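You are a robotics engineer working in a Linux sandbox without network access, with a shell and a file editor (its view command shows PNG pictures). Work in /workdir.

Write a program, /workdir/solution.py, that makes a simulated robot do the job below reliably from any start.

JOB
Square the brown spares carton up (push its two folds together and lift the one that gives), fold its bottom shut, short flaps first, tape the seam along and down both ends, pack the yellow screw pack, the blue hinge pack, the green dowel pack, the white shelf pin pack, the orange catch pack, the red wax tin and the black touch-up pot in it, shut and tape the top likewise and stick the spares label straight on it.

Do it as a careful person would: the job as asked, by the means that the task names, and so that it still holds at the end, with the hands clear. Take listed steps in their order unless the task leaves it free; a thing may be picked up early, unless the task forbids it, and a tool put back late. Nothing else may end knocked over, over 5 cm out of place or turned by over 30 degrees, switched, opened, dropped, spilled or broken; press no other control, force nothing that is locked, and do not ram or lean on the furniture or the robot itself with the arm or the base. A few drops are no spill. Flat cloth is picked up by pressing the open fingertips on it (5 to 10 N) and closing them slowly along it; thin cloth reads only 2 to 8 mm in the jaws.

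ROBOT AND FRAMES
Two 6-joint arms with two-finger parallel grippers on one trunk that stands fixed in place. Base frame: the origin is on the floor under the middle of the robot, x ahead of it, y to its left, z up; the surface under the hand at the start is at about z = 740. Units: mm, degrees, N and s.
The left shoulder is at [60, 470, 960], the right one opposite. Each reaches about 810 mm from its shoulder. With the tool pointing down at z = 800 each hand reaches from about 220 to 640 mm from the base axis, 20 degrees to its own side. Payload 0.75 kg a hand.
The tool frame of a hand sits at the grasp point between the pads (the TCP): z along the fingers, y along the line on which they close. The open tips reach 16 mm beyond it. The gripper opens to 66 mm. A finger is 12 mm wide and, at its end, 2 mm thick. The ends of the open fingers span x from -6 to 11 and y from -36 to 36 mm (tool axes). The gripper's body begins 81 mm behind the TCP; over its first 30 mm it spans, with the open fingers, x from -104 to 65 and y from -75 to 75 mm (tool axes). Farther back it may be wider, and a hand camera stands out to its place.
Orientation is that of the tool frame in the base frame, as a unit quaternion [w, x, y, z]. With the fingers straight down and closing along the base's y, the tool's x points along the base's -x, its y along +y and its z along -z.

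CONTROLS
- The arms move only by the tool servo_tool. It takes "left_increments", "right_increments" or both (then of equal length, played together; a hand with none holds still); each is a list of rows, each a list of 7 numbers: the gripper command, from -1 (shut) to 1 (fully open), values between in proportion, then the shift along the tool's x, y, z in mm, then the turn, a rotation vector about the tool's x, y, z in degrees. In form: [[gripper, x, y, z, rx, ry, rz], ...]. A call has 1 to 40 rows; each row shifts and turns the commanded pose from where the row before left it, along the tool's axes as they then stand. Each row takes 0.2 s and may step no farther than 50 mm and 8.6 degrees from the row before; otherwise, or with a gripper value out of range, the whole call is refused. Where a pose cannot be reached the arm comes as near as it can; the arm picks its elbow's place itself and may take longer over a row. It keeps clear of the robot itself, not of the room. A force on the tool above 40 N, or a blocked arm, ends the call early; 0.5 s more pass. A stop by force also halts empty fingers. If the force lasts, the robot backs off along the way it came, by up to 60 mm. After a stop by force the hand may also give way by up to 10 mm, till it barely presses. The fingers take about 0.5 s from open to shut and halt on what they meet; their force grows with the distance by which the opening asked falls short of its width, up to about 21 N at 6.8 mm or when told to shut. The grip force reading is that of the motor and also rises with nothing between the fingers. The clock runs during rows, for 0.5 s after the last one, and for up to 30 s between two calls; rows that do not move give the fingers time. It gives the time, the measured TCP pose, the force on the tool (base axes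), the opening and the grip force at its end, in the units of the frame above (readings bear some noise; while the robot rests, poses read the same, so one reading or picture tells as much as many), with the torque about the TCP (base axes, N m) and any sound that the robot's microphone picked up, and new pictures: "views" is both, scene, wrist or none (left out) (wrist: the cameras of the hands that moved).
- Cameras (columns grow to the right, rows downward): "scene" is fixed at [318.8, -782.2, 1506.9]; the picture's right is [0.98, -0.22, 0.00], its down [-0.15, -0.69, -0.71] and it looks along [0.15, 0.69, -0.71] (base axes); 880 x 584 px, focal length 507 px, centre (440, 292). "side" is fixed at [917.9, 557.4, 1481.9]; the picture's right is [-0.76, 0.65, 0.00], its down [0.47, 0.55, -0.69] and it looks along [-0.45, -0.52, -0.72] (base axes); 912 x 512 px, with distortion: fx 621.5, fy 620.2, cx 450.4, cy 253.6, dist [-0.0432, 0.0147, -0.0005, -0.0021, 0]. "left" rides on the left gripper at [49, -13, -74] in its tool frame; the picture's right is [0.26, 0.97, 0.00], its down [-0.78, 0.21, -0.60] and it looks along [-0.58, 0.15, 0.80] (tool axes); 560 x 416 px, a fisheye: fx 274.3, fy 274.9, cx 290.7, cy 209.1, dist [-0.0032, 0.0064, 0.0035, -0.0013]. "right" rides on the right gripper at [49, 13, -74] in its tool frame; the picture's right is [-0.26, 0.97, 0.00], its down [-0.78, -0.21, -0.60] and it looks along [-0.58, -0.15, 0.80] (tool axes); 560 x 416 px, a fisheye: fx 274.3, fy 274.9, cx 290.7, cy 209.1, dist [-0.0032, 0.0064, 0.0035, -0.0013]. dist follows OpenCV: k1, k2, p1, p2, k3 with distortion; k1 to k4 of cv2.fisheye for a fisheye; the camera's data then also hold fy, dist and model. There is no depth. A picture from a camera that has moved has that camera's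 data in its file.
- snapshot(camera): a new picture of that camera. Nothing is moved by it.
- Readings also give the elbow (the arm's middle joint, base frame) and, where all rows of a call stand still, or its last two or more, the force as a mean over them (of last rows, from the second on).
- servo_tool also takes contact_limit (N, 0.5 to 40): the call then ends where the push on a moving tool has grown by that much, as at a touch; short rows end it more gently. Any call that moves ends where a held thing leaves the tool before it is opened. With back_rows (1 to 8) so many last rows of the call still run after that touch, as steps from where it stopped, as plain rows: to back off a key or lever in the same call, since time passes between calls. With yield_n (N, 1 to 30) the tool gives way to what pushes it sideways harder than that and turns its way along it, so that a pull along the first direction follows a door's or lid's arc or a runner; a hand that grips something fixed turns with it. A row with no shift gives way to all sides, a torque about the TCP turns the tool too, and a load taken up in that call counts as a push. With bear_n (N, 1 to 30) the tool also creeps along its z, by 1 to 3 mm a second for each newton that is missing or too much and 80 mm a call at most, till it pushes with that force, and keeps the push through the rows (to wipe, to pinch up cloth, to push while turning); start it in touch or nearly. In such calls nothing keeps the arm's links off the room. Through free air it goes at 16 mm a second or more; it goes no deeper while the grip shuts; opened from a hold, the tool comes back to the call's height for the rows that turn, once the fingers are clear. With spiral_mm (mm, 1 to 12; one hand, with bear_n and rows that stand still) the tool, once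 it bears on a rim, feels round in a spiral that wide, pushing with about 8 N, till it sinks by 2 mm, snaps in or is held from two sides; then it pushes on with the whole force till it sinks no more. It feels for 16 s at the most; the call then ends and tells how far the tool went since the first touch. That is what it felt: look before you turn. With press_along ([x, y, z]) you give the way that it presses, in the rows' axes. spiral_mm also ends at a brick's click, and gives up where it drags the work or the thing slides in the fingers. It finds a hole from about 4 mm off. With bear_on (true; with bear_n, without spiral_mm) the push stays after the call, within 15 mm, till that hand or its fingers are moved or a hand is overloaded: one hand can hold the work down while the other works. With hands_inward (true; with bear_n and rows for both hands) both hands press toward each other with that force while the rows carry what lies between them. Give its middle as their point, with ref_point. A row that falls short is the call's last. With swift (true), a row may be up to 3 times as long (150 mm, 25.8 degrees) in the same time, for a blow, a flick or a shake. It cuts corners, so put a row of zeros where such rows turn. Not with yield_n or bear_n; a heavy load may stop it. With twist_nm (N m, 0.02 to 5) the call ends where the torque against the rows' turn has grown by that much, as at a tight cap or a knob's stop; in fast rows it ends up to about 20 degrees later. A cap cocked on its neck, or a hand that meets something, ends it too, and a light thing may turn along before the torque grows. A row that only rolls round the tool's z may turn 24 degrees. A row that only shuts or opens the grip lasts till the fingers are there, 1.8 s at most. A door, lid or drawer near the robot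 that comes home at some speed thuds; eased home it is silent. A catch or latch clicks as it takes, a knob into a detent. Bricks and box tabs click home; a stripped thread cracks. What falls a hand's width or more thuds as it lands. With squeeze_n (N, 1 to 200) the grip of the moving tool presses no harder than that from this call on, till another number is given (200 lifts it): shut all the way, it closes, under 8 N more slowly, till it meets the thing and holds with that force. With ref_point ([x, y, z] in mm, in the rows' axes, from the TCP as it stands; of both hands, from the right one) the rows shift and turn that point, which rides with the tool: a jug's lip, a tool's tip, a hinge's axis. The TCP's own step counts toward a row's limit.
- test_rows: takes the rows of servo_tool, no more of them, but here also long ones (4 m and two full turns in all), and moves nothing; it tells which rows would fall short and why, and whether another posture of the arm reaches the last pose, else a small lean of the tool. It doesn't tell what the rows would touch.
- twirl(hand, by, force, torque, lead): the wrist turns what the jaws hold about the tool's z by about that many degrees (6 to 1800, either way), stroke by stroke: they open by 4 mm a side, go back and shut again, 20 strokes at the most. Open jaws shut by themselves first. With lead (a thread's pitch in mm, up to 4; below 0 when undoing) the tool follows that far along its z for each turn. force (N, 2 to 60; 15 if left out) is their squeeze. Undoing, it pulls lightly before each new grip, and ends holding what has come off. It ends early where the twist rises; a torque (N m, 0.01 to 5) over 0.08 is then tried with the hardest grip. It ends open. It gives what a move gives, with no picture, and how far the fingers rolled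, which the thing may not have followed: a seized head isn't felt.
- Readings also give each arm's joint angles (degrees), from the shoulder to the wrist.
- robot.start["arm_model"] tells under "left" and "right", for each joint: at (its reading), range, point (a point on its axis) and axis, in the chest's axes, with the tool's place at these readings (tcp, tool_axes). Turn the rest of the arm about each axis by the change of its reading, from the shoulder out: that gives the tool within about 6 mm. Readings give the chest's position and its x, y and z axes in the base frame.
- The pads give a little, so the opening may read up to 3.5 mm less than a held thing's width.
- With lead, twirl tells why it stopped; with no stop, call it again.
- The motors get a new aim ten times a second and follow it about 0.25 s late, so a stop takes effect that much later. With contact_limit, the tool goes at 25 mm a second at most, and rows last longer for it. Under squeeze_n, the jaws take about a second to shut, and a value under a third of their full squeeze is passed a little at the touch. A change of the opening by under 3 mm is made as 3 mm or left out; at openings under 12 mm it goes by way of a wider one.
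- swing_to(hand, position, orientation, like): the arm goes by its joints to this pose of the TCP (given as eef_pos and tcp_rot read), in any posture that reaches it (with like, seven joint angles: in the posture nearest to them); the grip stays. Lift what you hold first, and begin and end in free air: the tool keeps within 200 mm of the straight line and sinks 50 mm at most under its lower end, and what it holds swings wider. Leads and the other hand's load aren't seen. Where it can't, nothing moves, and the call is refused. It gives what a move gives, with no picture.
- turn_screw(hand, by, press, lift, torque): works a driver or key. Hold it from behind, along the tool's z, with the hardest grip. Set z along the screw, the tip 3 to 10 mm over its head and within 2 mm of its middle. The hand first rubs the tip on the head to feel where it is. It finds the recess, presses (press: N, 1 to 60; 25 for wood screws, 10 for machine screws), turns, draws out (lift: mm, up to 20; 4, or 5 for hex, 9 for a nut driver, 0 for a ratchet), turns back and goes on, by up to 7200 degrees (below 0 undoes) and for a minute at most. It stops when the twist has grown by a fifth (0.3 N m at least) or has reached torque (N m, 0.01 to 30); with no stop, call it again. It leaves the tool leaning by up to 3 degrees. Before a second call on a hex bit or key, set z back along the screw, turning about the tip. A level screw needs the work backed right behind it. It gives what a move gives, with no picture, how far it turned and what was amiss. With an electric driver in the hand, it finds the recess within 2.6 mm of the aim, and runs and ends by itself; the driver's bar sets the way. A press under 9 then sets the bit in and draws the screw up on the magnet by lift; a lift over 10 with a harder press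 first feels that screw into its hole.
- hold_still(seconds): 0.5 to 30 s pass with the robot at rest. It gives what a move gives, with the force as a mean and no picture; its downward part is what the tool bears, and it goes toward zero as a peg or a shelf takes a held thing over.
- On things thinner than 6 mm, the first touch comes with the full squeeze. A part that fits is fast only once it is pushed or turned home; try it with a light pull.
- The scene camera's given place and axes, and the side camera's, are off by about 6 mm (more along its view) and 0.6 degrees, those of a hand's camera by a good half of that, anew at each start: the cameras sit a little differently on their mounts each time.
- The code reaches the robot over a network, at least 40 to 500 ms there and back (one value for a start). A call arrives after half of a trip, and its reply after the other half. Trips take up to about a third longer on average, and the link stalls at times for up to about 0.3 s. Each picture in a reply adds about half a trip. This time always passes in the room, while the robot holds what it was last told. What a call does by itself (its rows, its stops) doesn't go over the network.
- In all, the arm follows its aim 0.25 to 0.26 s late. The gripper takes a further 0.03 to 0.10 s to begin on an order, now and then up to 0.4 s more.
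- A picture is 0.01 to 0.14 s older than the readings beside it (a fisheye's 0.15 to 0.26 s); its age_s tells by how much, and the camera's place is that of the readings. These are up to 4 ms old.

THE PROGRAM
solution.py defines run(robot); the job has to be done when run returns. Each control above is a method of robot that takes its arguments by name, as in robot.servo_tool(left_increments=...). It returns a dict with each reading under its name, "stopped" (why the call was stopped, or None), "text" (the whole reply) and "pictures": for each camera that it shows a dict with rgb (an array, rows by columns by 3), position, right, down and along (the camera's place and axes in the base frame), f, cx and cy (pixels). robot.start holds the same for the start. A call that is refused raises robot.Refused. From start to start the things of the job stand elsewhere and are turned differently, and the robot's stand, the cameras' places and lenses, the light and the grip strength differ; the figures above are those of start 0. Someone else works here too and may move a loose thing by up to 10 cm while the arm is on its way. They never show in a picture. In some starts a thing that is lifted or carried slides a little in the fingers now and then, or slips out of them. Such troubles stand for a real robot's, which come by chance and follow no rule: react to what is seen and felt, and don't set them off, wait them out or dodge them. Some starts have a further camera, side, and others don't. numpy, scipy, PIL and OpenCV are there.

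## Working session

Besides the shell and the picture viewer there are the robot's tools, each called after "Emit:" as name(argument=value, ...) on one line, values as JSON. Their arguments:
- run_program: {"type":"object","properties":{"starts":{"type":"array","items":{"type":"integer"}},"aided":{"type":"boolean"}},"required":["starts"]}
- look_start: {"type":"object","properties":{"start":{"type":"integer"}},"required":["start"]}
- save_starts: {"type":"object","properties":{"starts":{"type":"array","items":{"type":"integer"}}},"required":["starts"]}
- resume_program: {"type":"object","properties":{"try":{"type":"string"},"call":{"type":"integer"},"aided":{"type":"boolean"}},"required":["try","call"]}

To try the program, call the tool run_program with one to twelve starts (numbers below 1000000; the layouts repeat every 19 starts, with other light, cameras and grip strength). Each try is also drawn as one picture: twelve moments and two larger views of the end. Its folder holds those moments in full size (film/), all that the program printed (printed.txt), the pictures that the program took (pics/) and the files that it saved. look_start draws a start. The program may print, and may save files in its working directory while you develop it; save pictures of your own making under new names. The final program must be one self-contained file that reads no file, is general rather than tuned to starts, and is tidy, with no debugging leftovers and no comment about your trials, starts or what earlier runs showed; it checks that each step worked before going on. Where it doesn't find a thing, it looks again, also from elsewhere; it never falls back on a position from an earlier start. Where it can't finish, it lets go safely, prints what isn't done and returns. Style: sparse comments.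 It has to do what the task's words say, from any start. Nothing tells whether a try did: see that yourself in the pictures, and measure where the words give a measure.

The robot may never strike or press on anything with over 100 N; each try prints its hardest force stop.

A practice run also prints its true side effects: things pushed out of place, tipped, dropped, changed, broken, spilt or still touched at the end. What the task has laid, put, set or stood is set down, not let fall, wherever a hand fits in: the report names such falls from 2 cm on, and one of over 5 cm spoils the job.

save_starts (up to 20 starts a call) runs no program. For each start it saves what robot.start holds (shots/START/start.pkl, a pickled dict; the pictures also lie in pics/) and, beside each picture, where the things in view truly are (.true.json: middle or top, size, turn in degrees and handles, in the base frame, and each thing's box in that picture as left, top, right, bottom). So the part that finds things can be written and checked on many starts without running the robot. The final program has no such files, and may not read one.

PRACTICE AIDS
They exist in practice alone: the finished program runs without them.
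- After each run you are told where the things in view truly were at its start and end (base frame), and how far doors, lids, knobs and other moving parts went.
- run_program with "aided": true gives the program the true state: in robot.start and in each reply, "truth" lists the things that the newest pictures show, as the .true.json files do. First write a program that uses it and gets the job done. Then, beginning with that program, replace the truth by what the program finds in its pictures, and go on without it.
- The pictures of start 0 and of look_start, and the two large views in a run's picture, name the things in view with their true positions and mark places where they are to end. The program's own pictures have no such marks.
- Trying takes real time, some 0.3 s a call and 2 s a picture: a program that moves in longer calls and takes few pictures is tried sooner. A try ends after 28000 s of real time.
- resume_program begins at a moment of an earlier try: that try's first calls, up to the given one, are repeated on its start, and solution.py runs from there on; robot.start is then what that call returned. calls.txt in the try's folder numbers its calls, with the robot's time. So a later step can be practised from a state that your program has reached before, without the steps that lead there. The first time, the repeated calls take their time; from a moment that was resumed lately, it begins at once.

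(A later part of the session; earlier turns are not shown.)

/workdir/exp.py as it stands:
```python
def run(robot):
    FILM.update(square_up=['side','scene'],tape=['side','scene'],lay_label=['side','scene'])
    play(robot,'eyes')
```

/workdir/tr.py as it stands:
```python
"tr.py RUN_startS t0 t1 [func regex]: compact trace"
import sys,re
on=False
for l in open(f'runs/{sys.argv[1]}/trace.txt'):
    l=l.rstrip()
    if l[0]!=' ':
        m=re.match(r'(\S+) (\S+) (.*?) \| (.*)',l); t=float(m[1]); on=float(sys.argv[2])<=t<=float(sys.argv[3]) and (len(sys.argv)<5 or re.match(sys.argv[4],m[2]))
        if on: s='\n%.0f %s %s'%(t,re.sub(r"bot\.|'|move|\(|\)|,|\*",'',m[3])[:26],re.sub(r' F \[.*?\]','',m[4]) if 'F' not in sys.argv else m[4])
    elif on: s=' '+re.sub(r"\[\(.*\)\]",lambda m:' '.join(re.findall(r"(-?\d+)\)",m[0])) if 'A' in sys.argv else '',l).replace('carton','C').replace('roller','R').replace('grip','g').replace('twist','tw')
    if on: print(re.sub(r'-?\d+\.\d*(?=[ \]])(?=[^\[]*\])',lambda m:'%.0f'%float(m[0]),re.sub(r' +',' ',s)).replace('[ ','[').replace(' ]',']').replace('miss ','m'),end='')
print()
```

View /workdir/runs/064_start14/film.png

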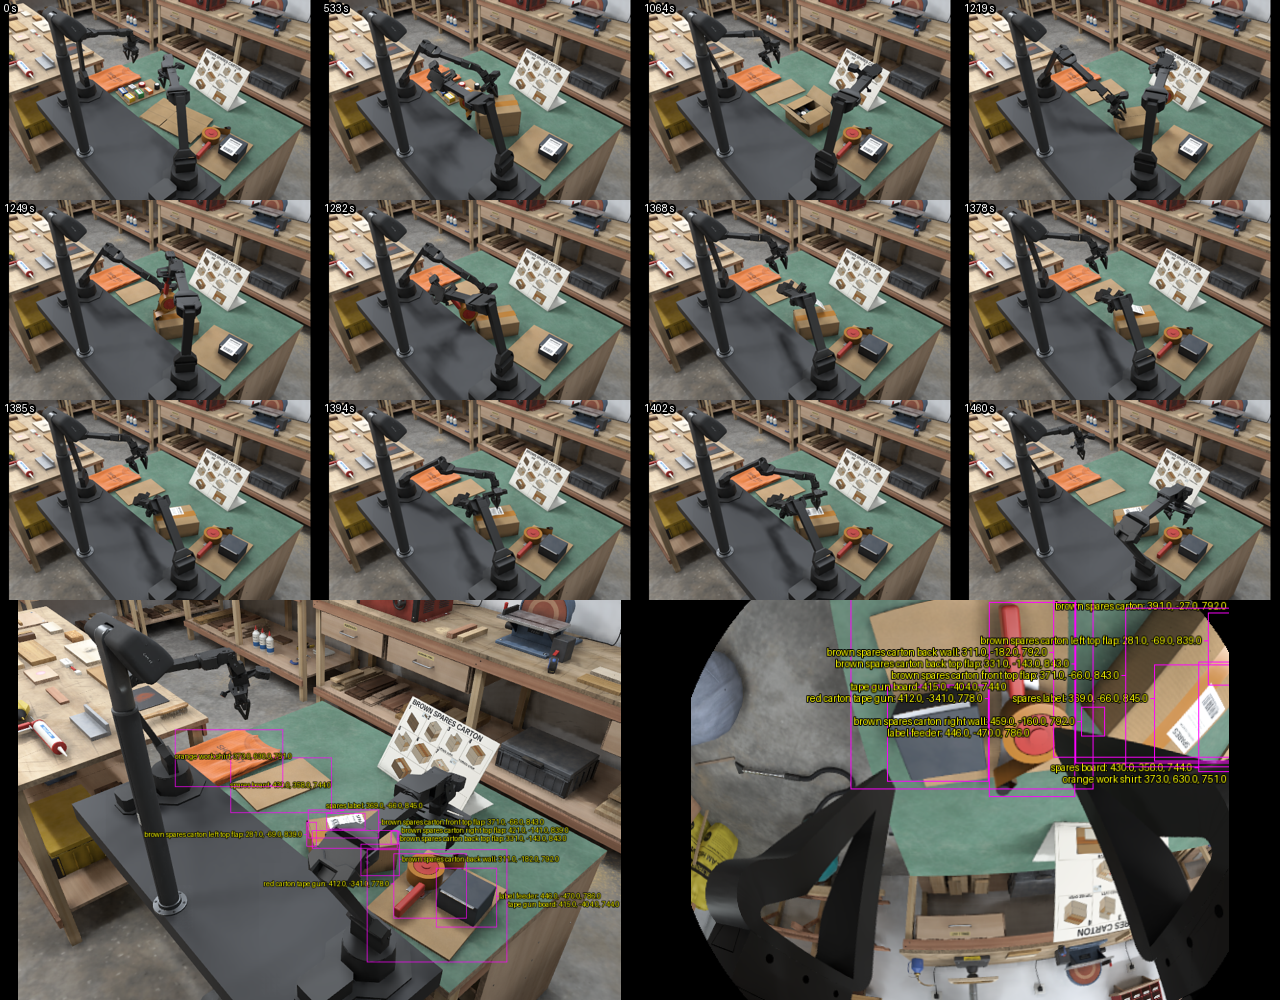

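```bash
cd /workdir && python tr.py 064_start14 1190 1290 tape | cut -c1-150; python tr.py 064_start3 515 570 tape | cut -c1-150
```

```text
1194 right gun.way_toB step=20 r [550 -201 1118] m[1 -2 5] w 21.6 C [392 -28 792] yaw -28  R [185 2 30] g [-10 2 -9] phi 37.6 tw -0.8
1196 roll160 low 3 step=10 sett r [520 -184 1048] m[4 -3 -0] w 21.6 C [392 -28 792] yaw -28  R [162 2 -40] g [-9 2 -9] phi 38.1 tw -0.8
1198 roll160 low 3 step=10 sett r [514 -182 1049] m[-1 -0 0] w 21.6 C [392 -28 792] yaw -28  R [160 -0 -40] g [-10 2 -8] phi 38.0 tw -0.7
1201 roll148 low 3 step=10 sett r [503 -177 1043] m[-1 0 -0] w 21.6 C [392 -28 792] yaw -28  R [147 -4 -45] g [-9 2 -8] phi 38.4 tw -0.7
1202 roll148 low 3 step=10 sett r [501 -176 1043] m[-3 1 -1] w 21.6 C [392 -28 792] yaw -28  R [144 -2 -45] g [-9 2 -8] phi 37.8 tw -0.6
1205 rolla low 3 a low 3 -push r [488 -173 1047] m[2 -6 4] w 23.0 rip C [392 -28 792] yaw -28  R [135 -8 -43] g [-10 3 -8] phi 37.1 tw 6.4
1207 rolla low + 10 3 -push 1 r [490 -173 1057] m[4 -5 4] w 23.0 rip C [392 -28 792] yaw -28  R [136 -5 -34] g [-10 4 -9] phi 36.5 tw 6.8
1209 rolla low + 20 4 -push 1 r [487 -172 1064] m[5 -6 0] w 23.0 C [392 -28 792] yaw -28  R [135 -5 -27] g [-11 3 -8] phi 36.5 tw 6.3
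1211 rolla -12 5 -push 1 r [484 -170 1074] m[5 -6 -2] w 23.0 rip C [392 -28 792] yaw -28  R [135 -8 -17] g [-11 3 -8] phi 36.9 tw 6.5
1213 roll140 -10 5 r [491 -171 1078] m[2 -2 0] w 21.7 C [392 -28 792] yaw -28  R [150 4 -14] g [-12 3 -8] phi 34.8 tw 1.2
1215 roll144 6 7 r [487 -168 1093] m[2 -1 -2] w 21.7 C [392 -28 792] yaw -28  R [152 5 1] g [-11 2 -8] phi 34.7 tw 0.6
1219 roll134 23 7 108 23 2 sett r [472 -162 1116] m[-1 -1 4] w 21.7 C [392 -28 792] yaw -28  R [113 -2 24] g [-12 3 -8] phi 34.9 tw 0.9
1220 roll134 23 7 108 23 2 sett r [473 -160 1112] m[0 -0 -1] w 21.7 C [392 -28 792] yaw -28  R [111 -2 21] g [-12 2 -8] phi 34.5 tw 0.7
1223 roll108 14 0 108 14 0 0 -7 r [482 -162 1104] m[2 2 1] w 21.7 rip C [392 -28 792] yaw -28  R [114 0 13] g [-12 3 -9] phi 34.9 tw -1.2
1228 roll96 14 -1 -1.2 -7 0 14 r [399 -122 1099] m[1 -1 -1] w 21.7 rip, rip, rip C [392 -28 792] yaw -28  R [-7 -3 14] g [-12 2 -8] phi 34.6 tw -1.4
1233 left hold_shutB 0 4 hold_s l [359 114 952] m[1 -3 -1] w 65.8 C [392 -28 792] yaw -28  R [-10 -4 14] g [-12 1 -8] phi 34.8 tw -1.8
1237 roll-85 14 -6 -1.2 -7 r [330 -86 1098] m[-1 -1 0] w 21.7 rip, rip C [392 -28 792] yaw -28  R [-92 -1 13] g [-13 2 -8] phi 34.3 tw -1.4
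1240 left B.at-20 200 110 stead l [396 -52 908] m[5 -3 4] w 0.0 C [392 -28 792] yaw -28  R [-90 -4 13] g [-13 2 -8] phi 34.9 tw -1.1
1244 left steadyB 3 steadyB 3 1 l [396 -50 861] m[4 -1 3] w 0.0 C [392 -28 792] yaw -28  R [-92 -2 13] g [-12 2 -8] phi 34.3 tw -1.5
1246 roll-106 14 -6 -1.2 -7 r [312 -76 1098] m[-0 -0 -0] w 21.7 rip C [392 -28 792] yaw -28  R [-112 -1 13] g [-12 2 -8] phi 34.5 tw -1.5
1248 roll-112 14 -6 0 -2 -116 2 r [307 -74 1106] m[3 -2 -2] w 21.7 C [392 -28 792] yaw -28  R [-120 -2 22] g [-12 2 -8] phi 34.7 tw -1.0
1260 roll-130 24 18 -142 16 34 r [133 17 1080] m[-1 -3 1] w 21.7 C [392 -28 792] yaw -28  R [-133 -2 20] g [-11 3 -8] phi 34.8 tw -0.8
1266 roll-152 0 46 -154 -24 53 r [66 53 994] m[2 -3 2] w 21.7 C [392 -28 792] yaw -28  R [-142 -2 -13] g [-11 2 -8] phi 34.7 tw -1.0
1269 roll-134 -18 53 -134 -18 5 r [77 44 997] m[-8 -2 -4] w 23.0 rip C [392 -28 792] yaw -28  R [-136 -4 -20] g [-12 1 -8] phi 34.6 tw -5.8
1271 roll-134 -30 53 3 -1 r [78 42 990] m[-6 -3 3] w 23.0 C [392 -28 792] yaw -27  R [-136 -3 -28] g [-12 1 -7] phi 34.4 tw -5.9
1273 roll-134 low - 3 53 3 -1 r [78 43 972] m[-6 -3 2] w 23.0 C [392 -28 792] yaw -27  R [-137 -2 -45] g [-11 1 -8] phi 34.0 tw -6.2
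1276 roll-134 low - 3 45 3 0 r [99 32 991] m[-9 -1 -4] w 23.0 rip, snap, rip, snap, rip C [392 -28 792] yaw -27  R [-138 -3 -48] g [-11 1 -8] phi 34.6
1280 roll-134 low - 3 35 2 0 r [130 17 1017] m[-10 1 -0] w 23.0 snap C [392 -28 792] yaw -27  R [-140 -1 -46] g [-11 1 -8] phi 34.6 tw -6.3
1282 roll-165 low + 2 30 r [125 20 1026] m[-2 -3 -3] w 23.0 C [392 -28 792] yaw -27  R [-173 -4 -50] g [-12 1 -8] phi 34.6 tw -5.8
1288 left steadyB 3 steadyB 70 l [332 399 1062] m[2 -1 2] w 65.9 C [392 -28 792] yaw -27  R [-173 -3 -48] g [-12 1 -8] phi 34.9 tw -5.6

517 roll160 low 3 step=10 sett r [522 -228 1114] m[-2 1 -4] w 21.6 C [312 -205 876] yaw -33  R [157 7 -57] g [-8 1 -7] phi 36.2 tw -0.5
522 roll148 low 3 step=10 sett r [514 -223 1115] m[0 2 1] w 21.6 C [312 -205 876] yaw -33  R [147 -0 -57] g [-9 -0 -7] phi 36.5 tw -1.1
524 roll148 low 3 step=10 sett r [513 -223 1114] m[-0 1 0] w 21.6 C [312 -205 876] yaw -33  R [147 -4 -58] g [-9 1 -7] phi 36.8 tw -0.7
528 rolla low 3 a low 3 -push r [498 -217 1117] m[2 -4 3] w 22.3 C [312 -205 876] yaw -33  R [124 -12 -55] g [-10 1 -8] phi 36.0 tw 3.6
531 rolla low 3 -push r [498 -216 1115] m[5 -6 2] w 22.3 C [312 -205 876] yaw -33  R [125 -9 -57] g [-10 2 -8] phi 35.5 tw 4.5
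534 rolla low 3 -push r [495 -214 1113] m[6 -5 -0] w 22.7 C [312 -205 876] yaw -33  R [126 -7 -60] g [-10 2 -8] phi 34.9 tw 5.6
537 rolla low + 10 3 -push 1 r [493 -212 1127] m[4 -4 4] w 22.7 rip C [312 -205 876] yaw -33  R [126 -4 -46] g [-10 2 -8] phi 34.9 tw 6.0
540 rolla low + 20 4 -push 1 r [491 -209 1135] m[5 -3 1] w 22.7 C [312 -205 876] yaw -33  R [124 -5 -38] g [-10 1 -8] phi 35.2 tw 5.5
544 rolla -12 5 -push 1 r [486 -208 1163] m[3 -4 4] w 22.7 rip C [312 -205 876] yaw -33  R [125 -6 -10] g [-10 2 -7] phi 35.2 tw 5.8
548 roll140 -10 5 r [500 -216 1165] m[0 -1 3] w 21.6 C [312 -205 876] yaw -33  R [149 -1 -10] g [-11 0 -8] phi 34.2 tw 0.6
551 roll144 6 7 r [496 -211 1180] m[1 2 2] w 21.6 C [312 -205 876] yaw -33  R [153 1 6] g [-11 1 -8] phi 34.1 tw 0.9
557 roll134 23 7 108 23 2 sett r [483 -202 1200] m[-1 2 4] w 21.6 C [312 -205 876] yaw -33  R [113 -1 26] g [-11 1 -7] phi 34.8 tw 0.6
560 roll134 23 7 108 23 2 sett r [485 -202 1196] m[1 1 -1] w 21.6 C [312 -205 876] yaw -33  R [112 2 22] g [-11 1 -8] phi 34.1 tw 0.6
564 roll108 14 0 108 14 0 0 -7 r [492 -210 1176] m[1 -1 -10] w 21.6 C [312 -205 876] yaw -33  R [124 -8 2] g [-12 1 -8] phi 33.9 tw 0.6
```

```bash
cd /workdir; ls; wc -l p*.py devrun.py exp.py
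```

```text
__pycache__
ba.py
build.py
c2.py
cam.py
core.py
d0.py
d1.py
design.py
devrun.py
dry.py
dx.py
exp.py
kin.py
lay.py
lays.py
mk.py
old
p1_arm.py
p2_see.py
p2b_shapes.py
p2c_look.py
p3_job.py
p4_run.py
pics
runs
sh.py
shots
show.py
solution.py
start0
t1.py
t10.py
t11.py
t12.py
t13.py
t2.py
t3.py
t4.py
t5.py
t6.py
t7.py
t8.py
t9.py
tools.py
tr.py
v
vt.py
vv.py
  294 p1_arm.py
  307 p2_see.py
  101 p2b_shapes.py
  135 p2c_look.py
  402 p3_job.py
  119 p4_run.py
  113 devrun.py
    3 exp.py
 1474 total
```

```bash
cd /workdir; cat p1_arm.py
```

```text
import cv2
import numpy as np
from scipy.linalg import block_diag
from scipy.ndimage import gaussian_filter1d, maximum_filter1d
from scipy.spatial.transform import Rotation

X, Y, Z = np.eye(3)
HANDS = ('left', 'right')
SIDE = {'left': -1, 'right': 1}
TABLE = 740.0


class Stuck(Exception):
    """A step could not be done."""


def sn(a):
    return np.sin(np.radians(a))


def cs(a):
    return np.cos(np.radians(a))


def vec(*v):
    return np.array(v, float)


def norm(v):
    return float(np.linalg.norm(v))


def unit(v):
    return np.asarray(v, float) / norm(v)


def wrap(a, period=360):
    return (a + period / 2) % period - period / 2


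def steps(a, b, size):
    return np.linspace(a, b, int(np.ceil(norm(np.subtract(b, a)) / size - 1e-3)) + 1)[1:]


def heading(v):
    return float(np.degrees(np.arctan2(v[1], v[0])))


def rot(axis, a):
    x, y, z = axis
    K = np.array([[0, -z, y], [z, 0, -x], [-y, x, 0]])
    return np.eye(3) + sn(a) * K + (1 - cs(a)) * K @ K


def spin(v):
    return Rotation.from_rotvec(v, degrees=True).as_matrix()


def turn_between(A, B):
    return Rotation.from_matrix(A.T @ B).as_rotvec(degrees=True)


def frame(z, x=None, y=None):
    z = unit(z)
    x = np.cross(y, z) if x is None else x - z * (x @ z)
    return np.column_stack([unit(x), np.cross(z, unit(x)), z])


def tool(azimuth=0, lean=0, roll=0):
    """Fingers down, tipped by lean toward the azimuth."""
    return rot(Z, azimuth) @ rot(Y, 180 - lean) @ rot(Z, roll)


def tip_at(p, R, y=0):
    return p - R @ vec(0, y, 16)


# ---------------------------------------------------------------- arms

CHEST = vec(0, 0, 960)
SHOULDER = {'left': vec(60, 470, 960), 'right': vec(60, -470, 960)}
JOINT_SIGN = {'left': vec(-1, 1, 1, -1, 1, -1), 'right': np.ones(6)}
LOW, HIGH = vec(-175, -104, 19, -175, -105, -175), vec(175, 70, 178, 175, 126, 175)
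UPPER, FORE, HAND, KINK = 305.86, 300.0, 199.7, 11.23
GIVE = vec(0.78, 0.27, 0.24, 0.9, 0.8, 1.5)  # degrees a joint yields per N m
DRAG = vec(0.2, 0.48, 0.42, 0.05, 0.05, 0.35)  # degrees it trails by friction
SAG = vec(0, 0.155, 0.24, 0.3, 0.3, 0)


def chain(h, q):
    A, upper, fore = rot(Z, q[0]), q[1] + KINK, q[1] + q[2]
    elbow = SHOULDER[h] + UPPER * A @ vec(sn(upper), 0, cs(upper))
    B = A @ rot(Y, fore)
    wrist = elbow + FORE * B[:, 2]
    C = B @ rot(Z, q[3])
    D = C @ rot(Y, q[4])
    axes = np.array([Z, A[:, 1], A[:, 1], B[:, 2], C[:, 1], D[:, 2]])
    points = np.array([SHOULDER[h], SHOULDER[h], elbow, wrist, wrist, wrist])
    return wrist + HAND * D[:, 2], D @ rot(Z, q[5]), axes, points


def fk(h, q):
    return chain(h, q)[:2]


def ik(h, p, R, flipped=False):
    w = p - HAND * R[:, 2] - SHOULDER[h]
    c = (w @ w - UPPER ** 2 - FORE ** 2) / (2 * UPPER * FORE)
    e = np.arccos(np.clip(c, -1, 1))
    upper = np.arctan2(np.hypot(*w[:2]), w[2]) - np.arctan2(FORE * np.sin(e), UPPER + FORE * np.cos(e))
    M = (rot(Z, heading(w)) @ rot(Y, np.degrees(upper + e))).T @ R
    s = -1 if flipped else 1
    return vec(heading(w), np.degrees(upper) - KINK, np.degrees(e) + KINK,
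               heading(s * M[:, 2]), s * np.degrees(np.arccos(np.clip(M[2, 2], -1, 1))), heading(s * vec(-M[2, 0], M[2, 1])))


def reach(h, p, q):
    """Brings the tool to p with the wrist joints as they are in q."""
    for _ in range(6):
        at, _, axes, points = chain(h, q)
        q[:3] += np.clip(np.degrees(np.linalg.solve(np.cross(axes[:3], at - points[:3]).T, p - at)), -15, 15)
    return q


def stretch(h, p, R):
    return norm(p - HAND * R[:, 2] - SHOULDER[h])


def eased(h, p, R):
    """Leans the tool away from the shoulder as far as the reach requires."""
    for _ in range(50):
        if stretch(h, p, R) < 594:
            break
        R = rot(unit(np.cross(R[:, 2], p - SHOULDER[h])), 0.7) @ R
    return R


def margin(q):
    return min((q - LOW).min(), (HIGH - q).min())


def torques(h, q, wrench):
    p, _, axes, points = chain(h, q)
    return np.cross(axes, p - points) @ wrench[:3] / 1000 + axes @ wrench[3:]


def own_weight(h, q):
    hand = np.r_[-8 * Z, np.cross(fk(h, q)[1] @ vec(-0.015, 0, -0.11), -8 * Z)]
    fore = 1.05 * sn(q[1] + q[2])
    return torques(h, q, hand) + vec(0, 3.2 * sn(q[1] + KINK) + fore, fore, 0, 0, 0)


class Arm:
    """Joint readings plus offset are the true angles, and the stand is a little askew. Commands allow for give, friction and sag."""

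    def __init__(self, h):
        self.h, self.offset, self.stand, self.grip = h, np.zeros(6), np.zeros(6), 1.0

    def pose(self, q):
        (p, R), S = fk(self.h, q + self.offset), spin(self.stand[3:])
        return S @ (p - CHEST) + CHEST + self.stand[:3], S @ R

    def own(self, p, R):
        S = spin(self.stand[3:]).T
        return S @ (p - CHEST - self.stand[:3]) + CHEST, S @ R

    def read(self, reply):
        h = self.h
        R = Rotation.from_quat(np.roll(reply[h + '_tcp_rot'], -1)).as_matrix()
        self.q = ik(h, vec(*reply[h + '_eef_pos']), R, reply[h + '_joint angles'][5] < 0)
        self.p, self.R = self.pose(self.q)
        self.width = reply[h + '_width']

    def rebase(self, q):
        self.goal, self.loaded, self.sent = q.copy(), q.copy(), q.copy()
        self.load, self.way, self.trim = np.zeros((3, 6))

    @property
    def aim(self):
        return self.pose(self.goal)

    @property
    def miss(self):
        return self.p - self.aim[0]

    def row(self, q, load):
        loaded = q + GIVE * torques(self.h, q + self.offset, load)
        self.way = np.clip(self.way + (loaded - self.loaded) / 0.15, -1, 1)
        self.trim = self.trim * np.exp(-np.abs(q - self.goal).max() / 15)
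        send = loaded + DRAG * self.way - SAG * own_weight(self.h, q) + self.trim
        (pa, Ra), (pb, Rb) = fk(self.h, self.sent), fk(self.h, send)
        self.goal, self.loaded, self.sent, self.load = q, loaded, send, load
        return np.r_[self.grip, Ra.T @ (pb - pa), turn_between(Ra, Rb)].tolist()

    def plan(self, p=None, R=None, grip=None, force=None):
        """Returns the way to a waypoint as a function of 0..1, and its length in mm, degrees and N."""
        (p0, R0), way, f0 = self.own(*self.aim), [self.goal + self.offset], self.load
        p, R = self.own(self.aim[0] if p is None else p, self.aim[1] if R is None else R)
        R = eased(self.h, p, R)
        f = f0 if force is None else np.r_[force, np.zeros(6 - len(force))]
        self.grip = self.grip if grip is None else grip
        flipped = self.goal[4] < 0
        turn, change = turn_between(R0, R), ik(self.h, p, R, flipped) - way[0]
        wide = norm(turn) > 60 or np.abs(change[3:]).max() > 80
        marks = np.linspace(0, 1, 2 + int(max(norm(p - p0) / 20, np.abs(change).max() / 6)))
        for s in marks[1:]:
            at = p0 + (p - p0) * s
            q = reach(self.h, at, way[0] + change * s) if wide else ik(self.h, at, R0 @ spin(turn * s), flipped)
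            if margin(q) < 0 or np.abs(q - way[-1]).max() > 35:
                raise Stuck(f'the {self.h} hand cannot reach {np.round(p)}')
            way.append(q)
        poses = [fk(self.h, q)[1] for q in way]
        swept = max(norm(turn_between(A, B)) for A, B in zip(poses, poses[1:])) / marks[1]
        return (lambda s: (vec(*(np.interp(s, marks, j) for j in np.transpose(way))) - self.offset, f0 + (f - f0) * s),
                (norm(p - p0), swept, norm(f - f0)))


class Body:
    def __init__(self, robot):
        self.robot, self.heard = robot, []
        self.arm = {h: Arm(h) for h in HANDS}
        self.left, self.right = self.arm['left'], self.arm['right']
        self.mount = {name: np.zeros(6) for name in robot.start['pictures']}
        self.gain = {name: np.ones(3) for name in self.mount}
        self.take(robot.start)
        for arm in self.arm.values():
            arm.rebase(arm.q)

    def take(self, reply):
        self.reply = reply
        self.heard += (reply.get('heard') or '').split(', ')
        for arm in self.arm.values():
            arm.read(reply)
        return reply

    def swing(self, h, q):
        """Goes by the joints to these readings, which also makes the commanded pose known."""
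        p, R = fk(h, q)
        self.take(self.robot.swing_to(hand=h, position=p.tolist(), like=np.insert(q * JOINT_SIGN[h], 2, 0).tolist(),
                                      orientation=np.roll(Rotation.from_matrix(R).as_quat(), 1).tolist()))
        self.arm[h].rebase(q)

    def flip(self, h, p, R, flipped):
        self.swing(h, ik(h, *self.arm[h].own(p, R), flipped) - self.arm[h].offset)

    def resync(self, h):
        self.swing(h, self.arm[h].q)

    def send(self, rows, **options):
        for i in range(0, len(next(iter(rows.values()))), 40):
            reply = self.take(self.robot.servo_tool(**{h + '_increments': r[i:i + 40] for h, r in rows.items()}, **options))
            if reply['stopped']:
                for arm in self.arm.values():
                    if arm.h in rows or 'its limit' in reply['stopped']:
                        arm.rebase(arm.q)
                raise Stuck(reply['stopped'])

    def go(self, *ways, step=30, turn=6, hold=1, settle=0, tol=1.2, **options):
        """Each way maps hands to (position, orientation, grip, force exerted); what is left out stays."""
        rows = {h: [] for way in ways for h in way}
        saved = {h: dict(vars(self.arm[h])) for h in rows}
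        try:
            for way in ways:
                plans = {h: self.arm[h].plan(*way.get(h, ())) for h in rows}
                n = int(np.ceil(max(1, *(max(d / step, a / turn, f / 3) for _, (d, a, f) in plans.values()))))
                for h, (at, _) in plans.items():
                    rows[h] += [self.arm[h].row(*at((i + 1) / n)) for i in range(n)]
        except Stuck:
            for h in rows:
                vars(self.arm[h]).update(saved[h])
            raise
        self.send({h: r + self.still(h, hold) for h, r in rows.items()}, **options)
        for _ in range(settle):
            off = [self.arm[h] for h in rows if norm(self.arm[h].miss) > tol]
            if not off:
                break
            for arm in off:
                arm.trim = np.clip(arm.trim + arm.goal - arm.q, -2.5, 2.5)
            self.send({arm.h: [arm.row(arm.goal, arm.load)] + self.still(arm.h, 1) for arm in off})

    def still(self, h, n):
        return [[float(self.arm[h].grip), 0, 0, 0, 0, 0, 0]] * n

    def move(self, h, *waypoints, **options):
        self.go(*({h: w} for w in waypoints), **options)

    def jaws(self, hands, grip, **options):
        self.go({h: (None, None, grip) for h in hands}, hold=3, **options)

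    def shifted(self, h, d):
        return self.arm[h].aim[0] + d,

    def wait(self, seconds):
        self.take(self.robot.hold_still(seconds=seconds))
```

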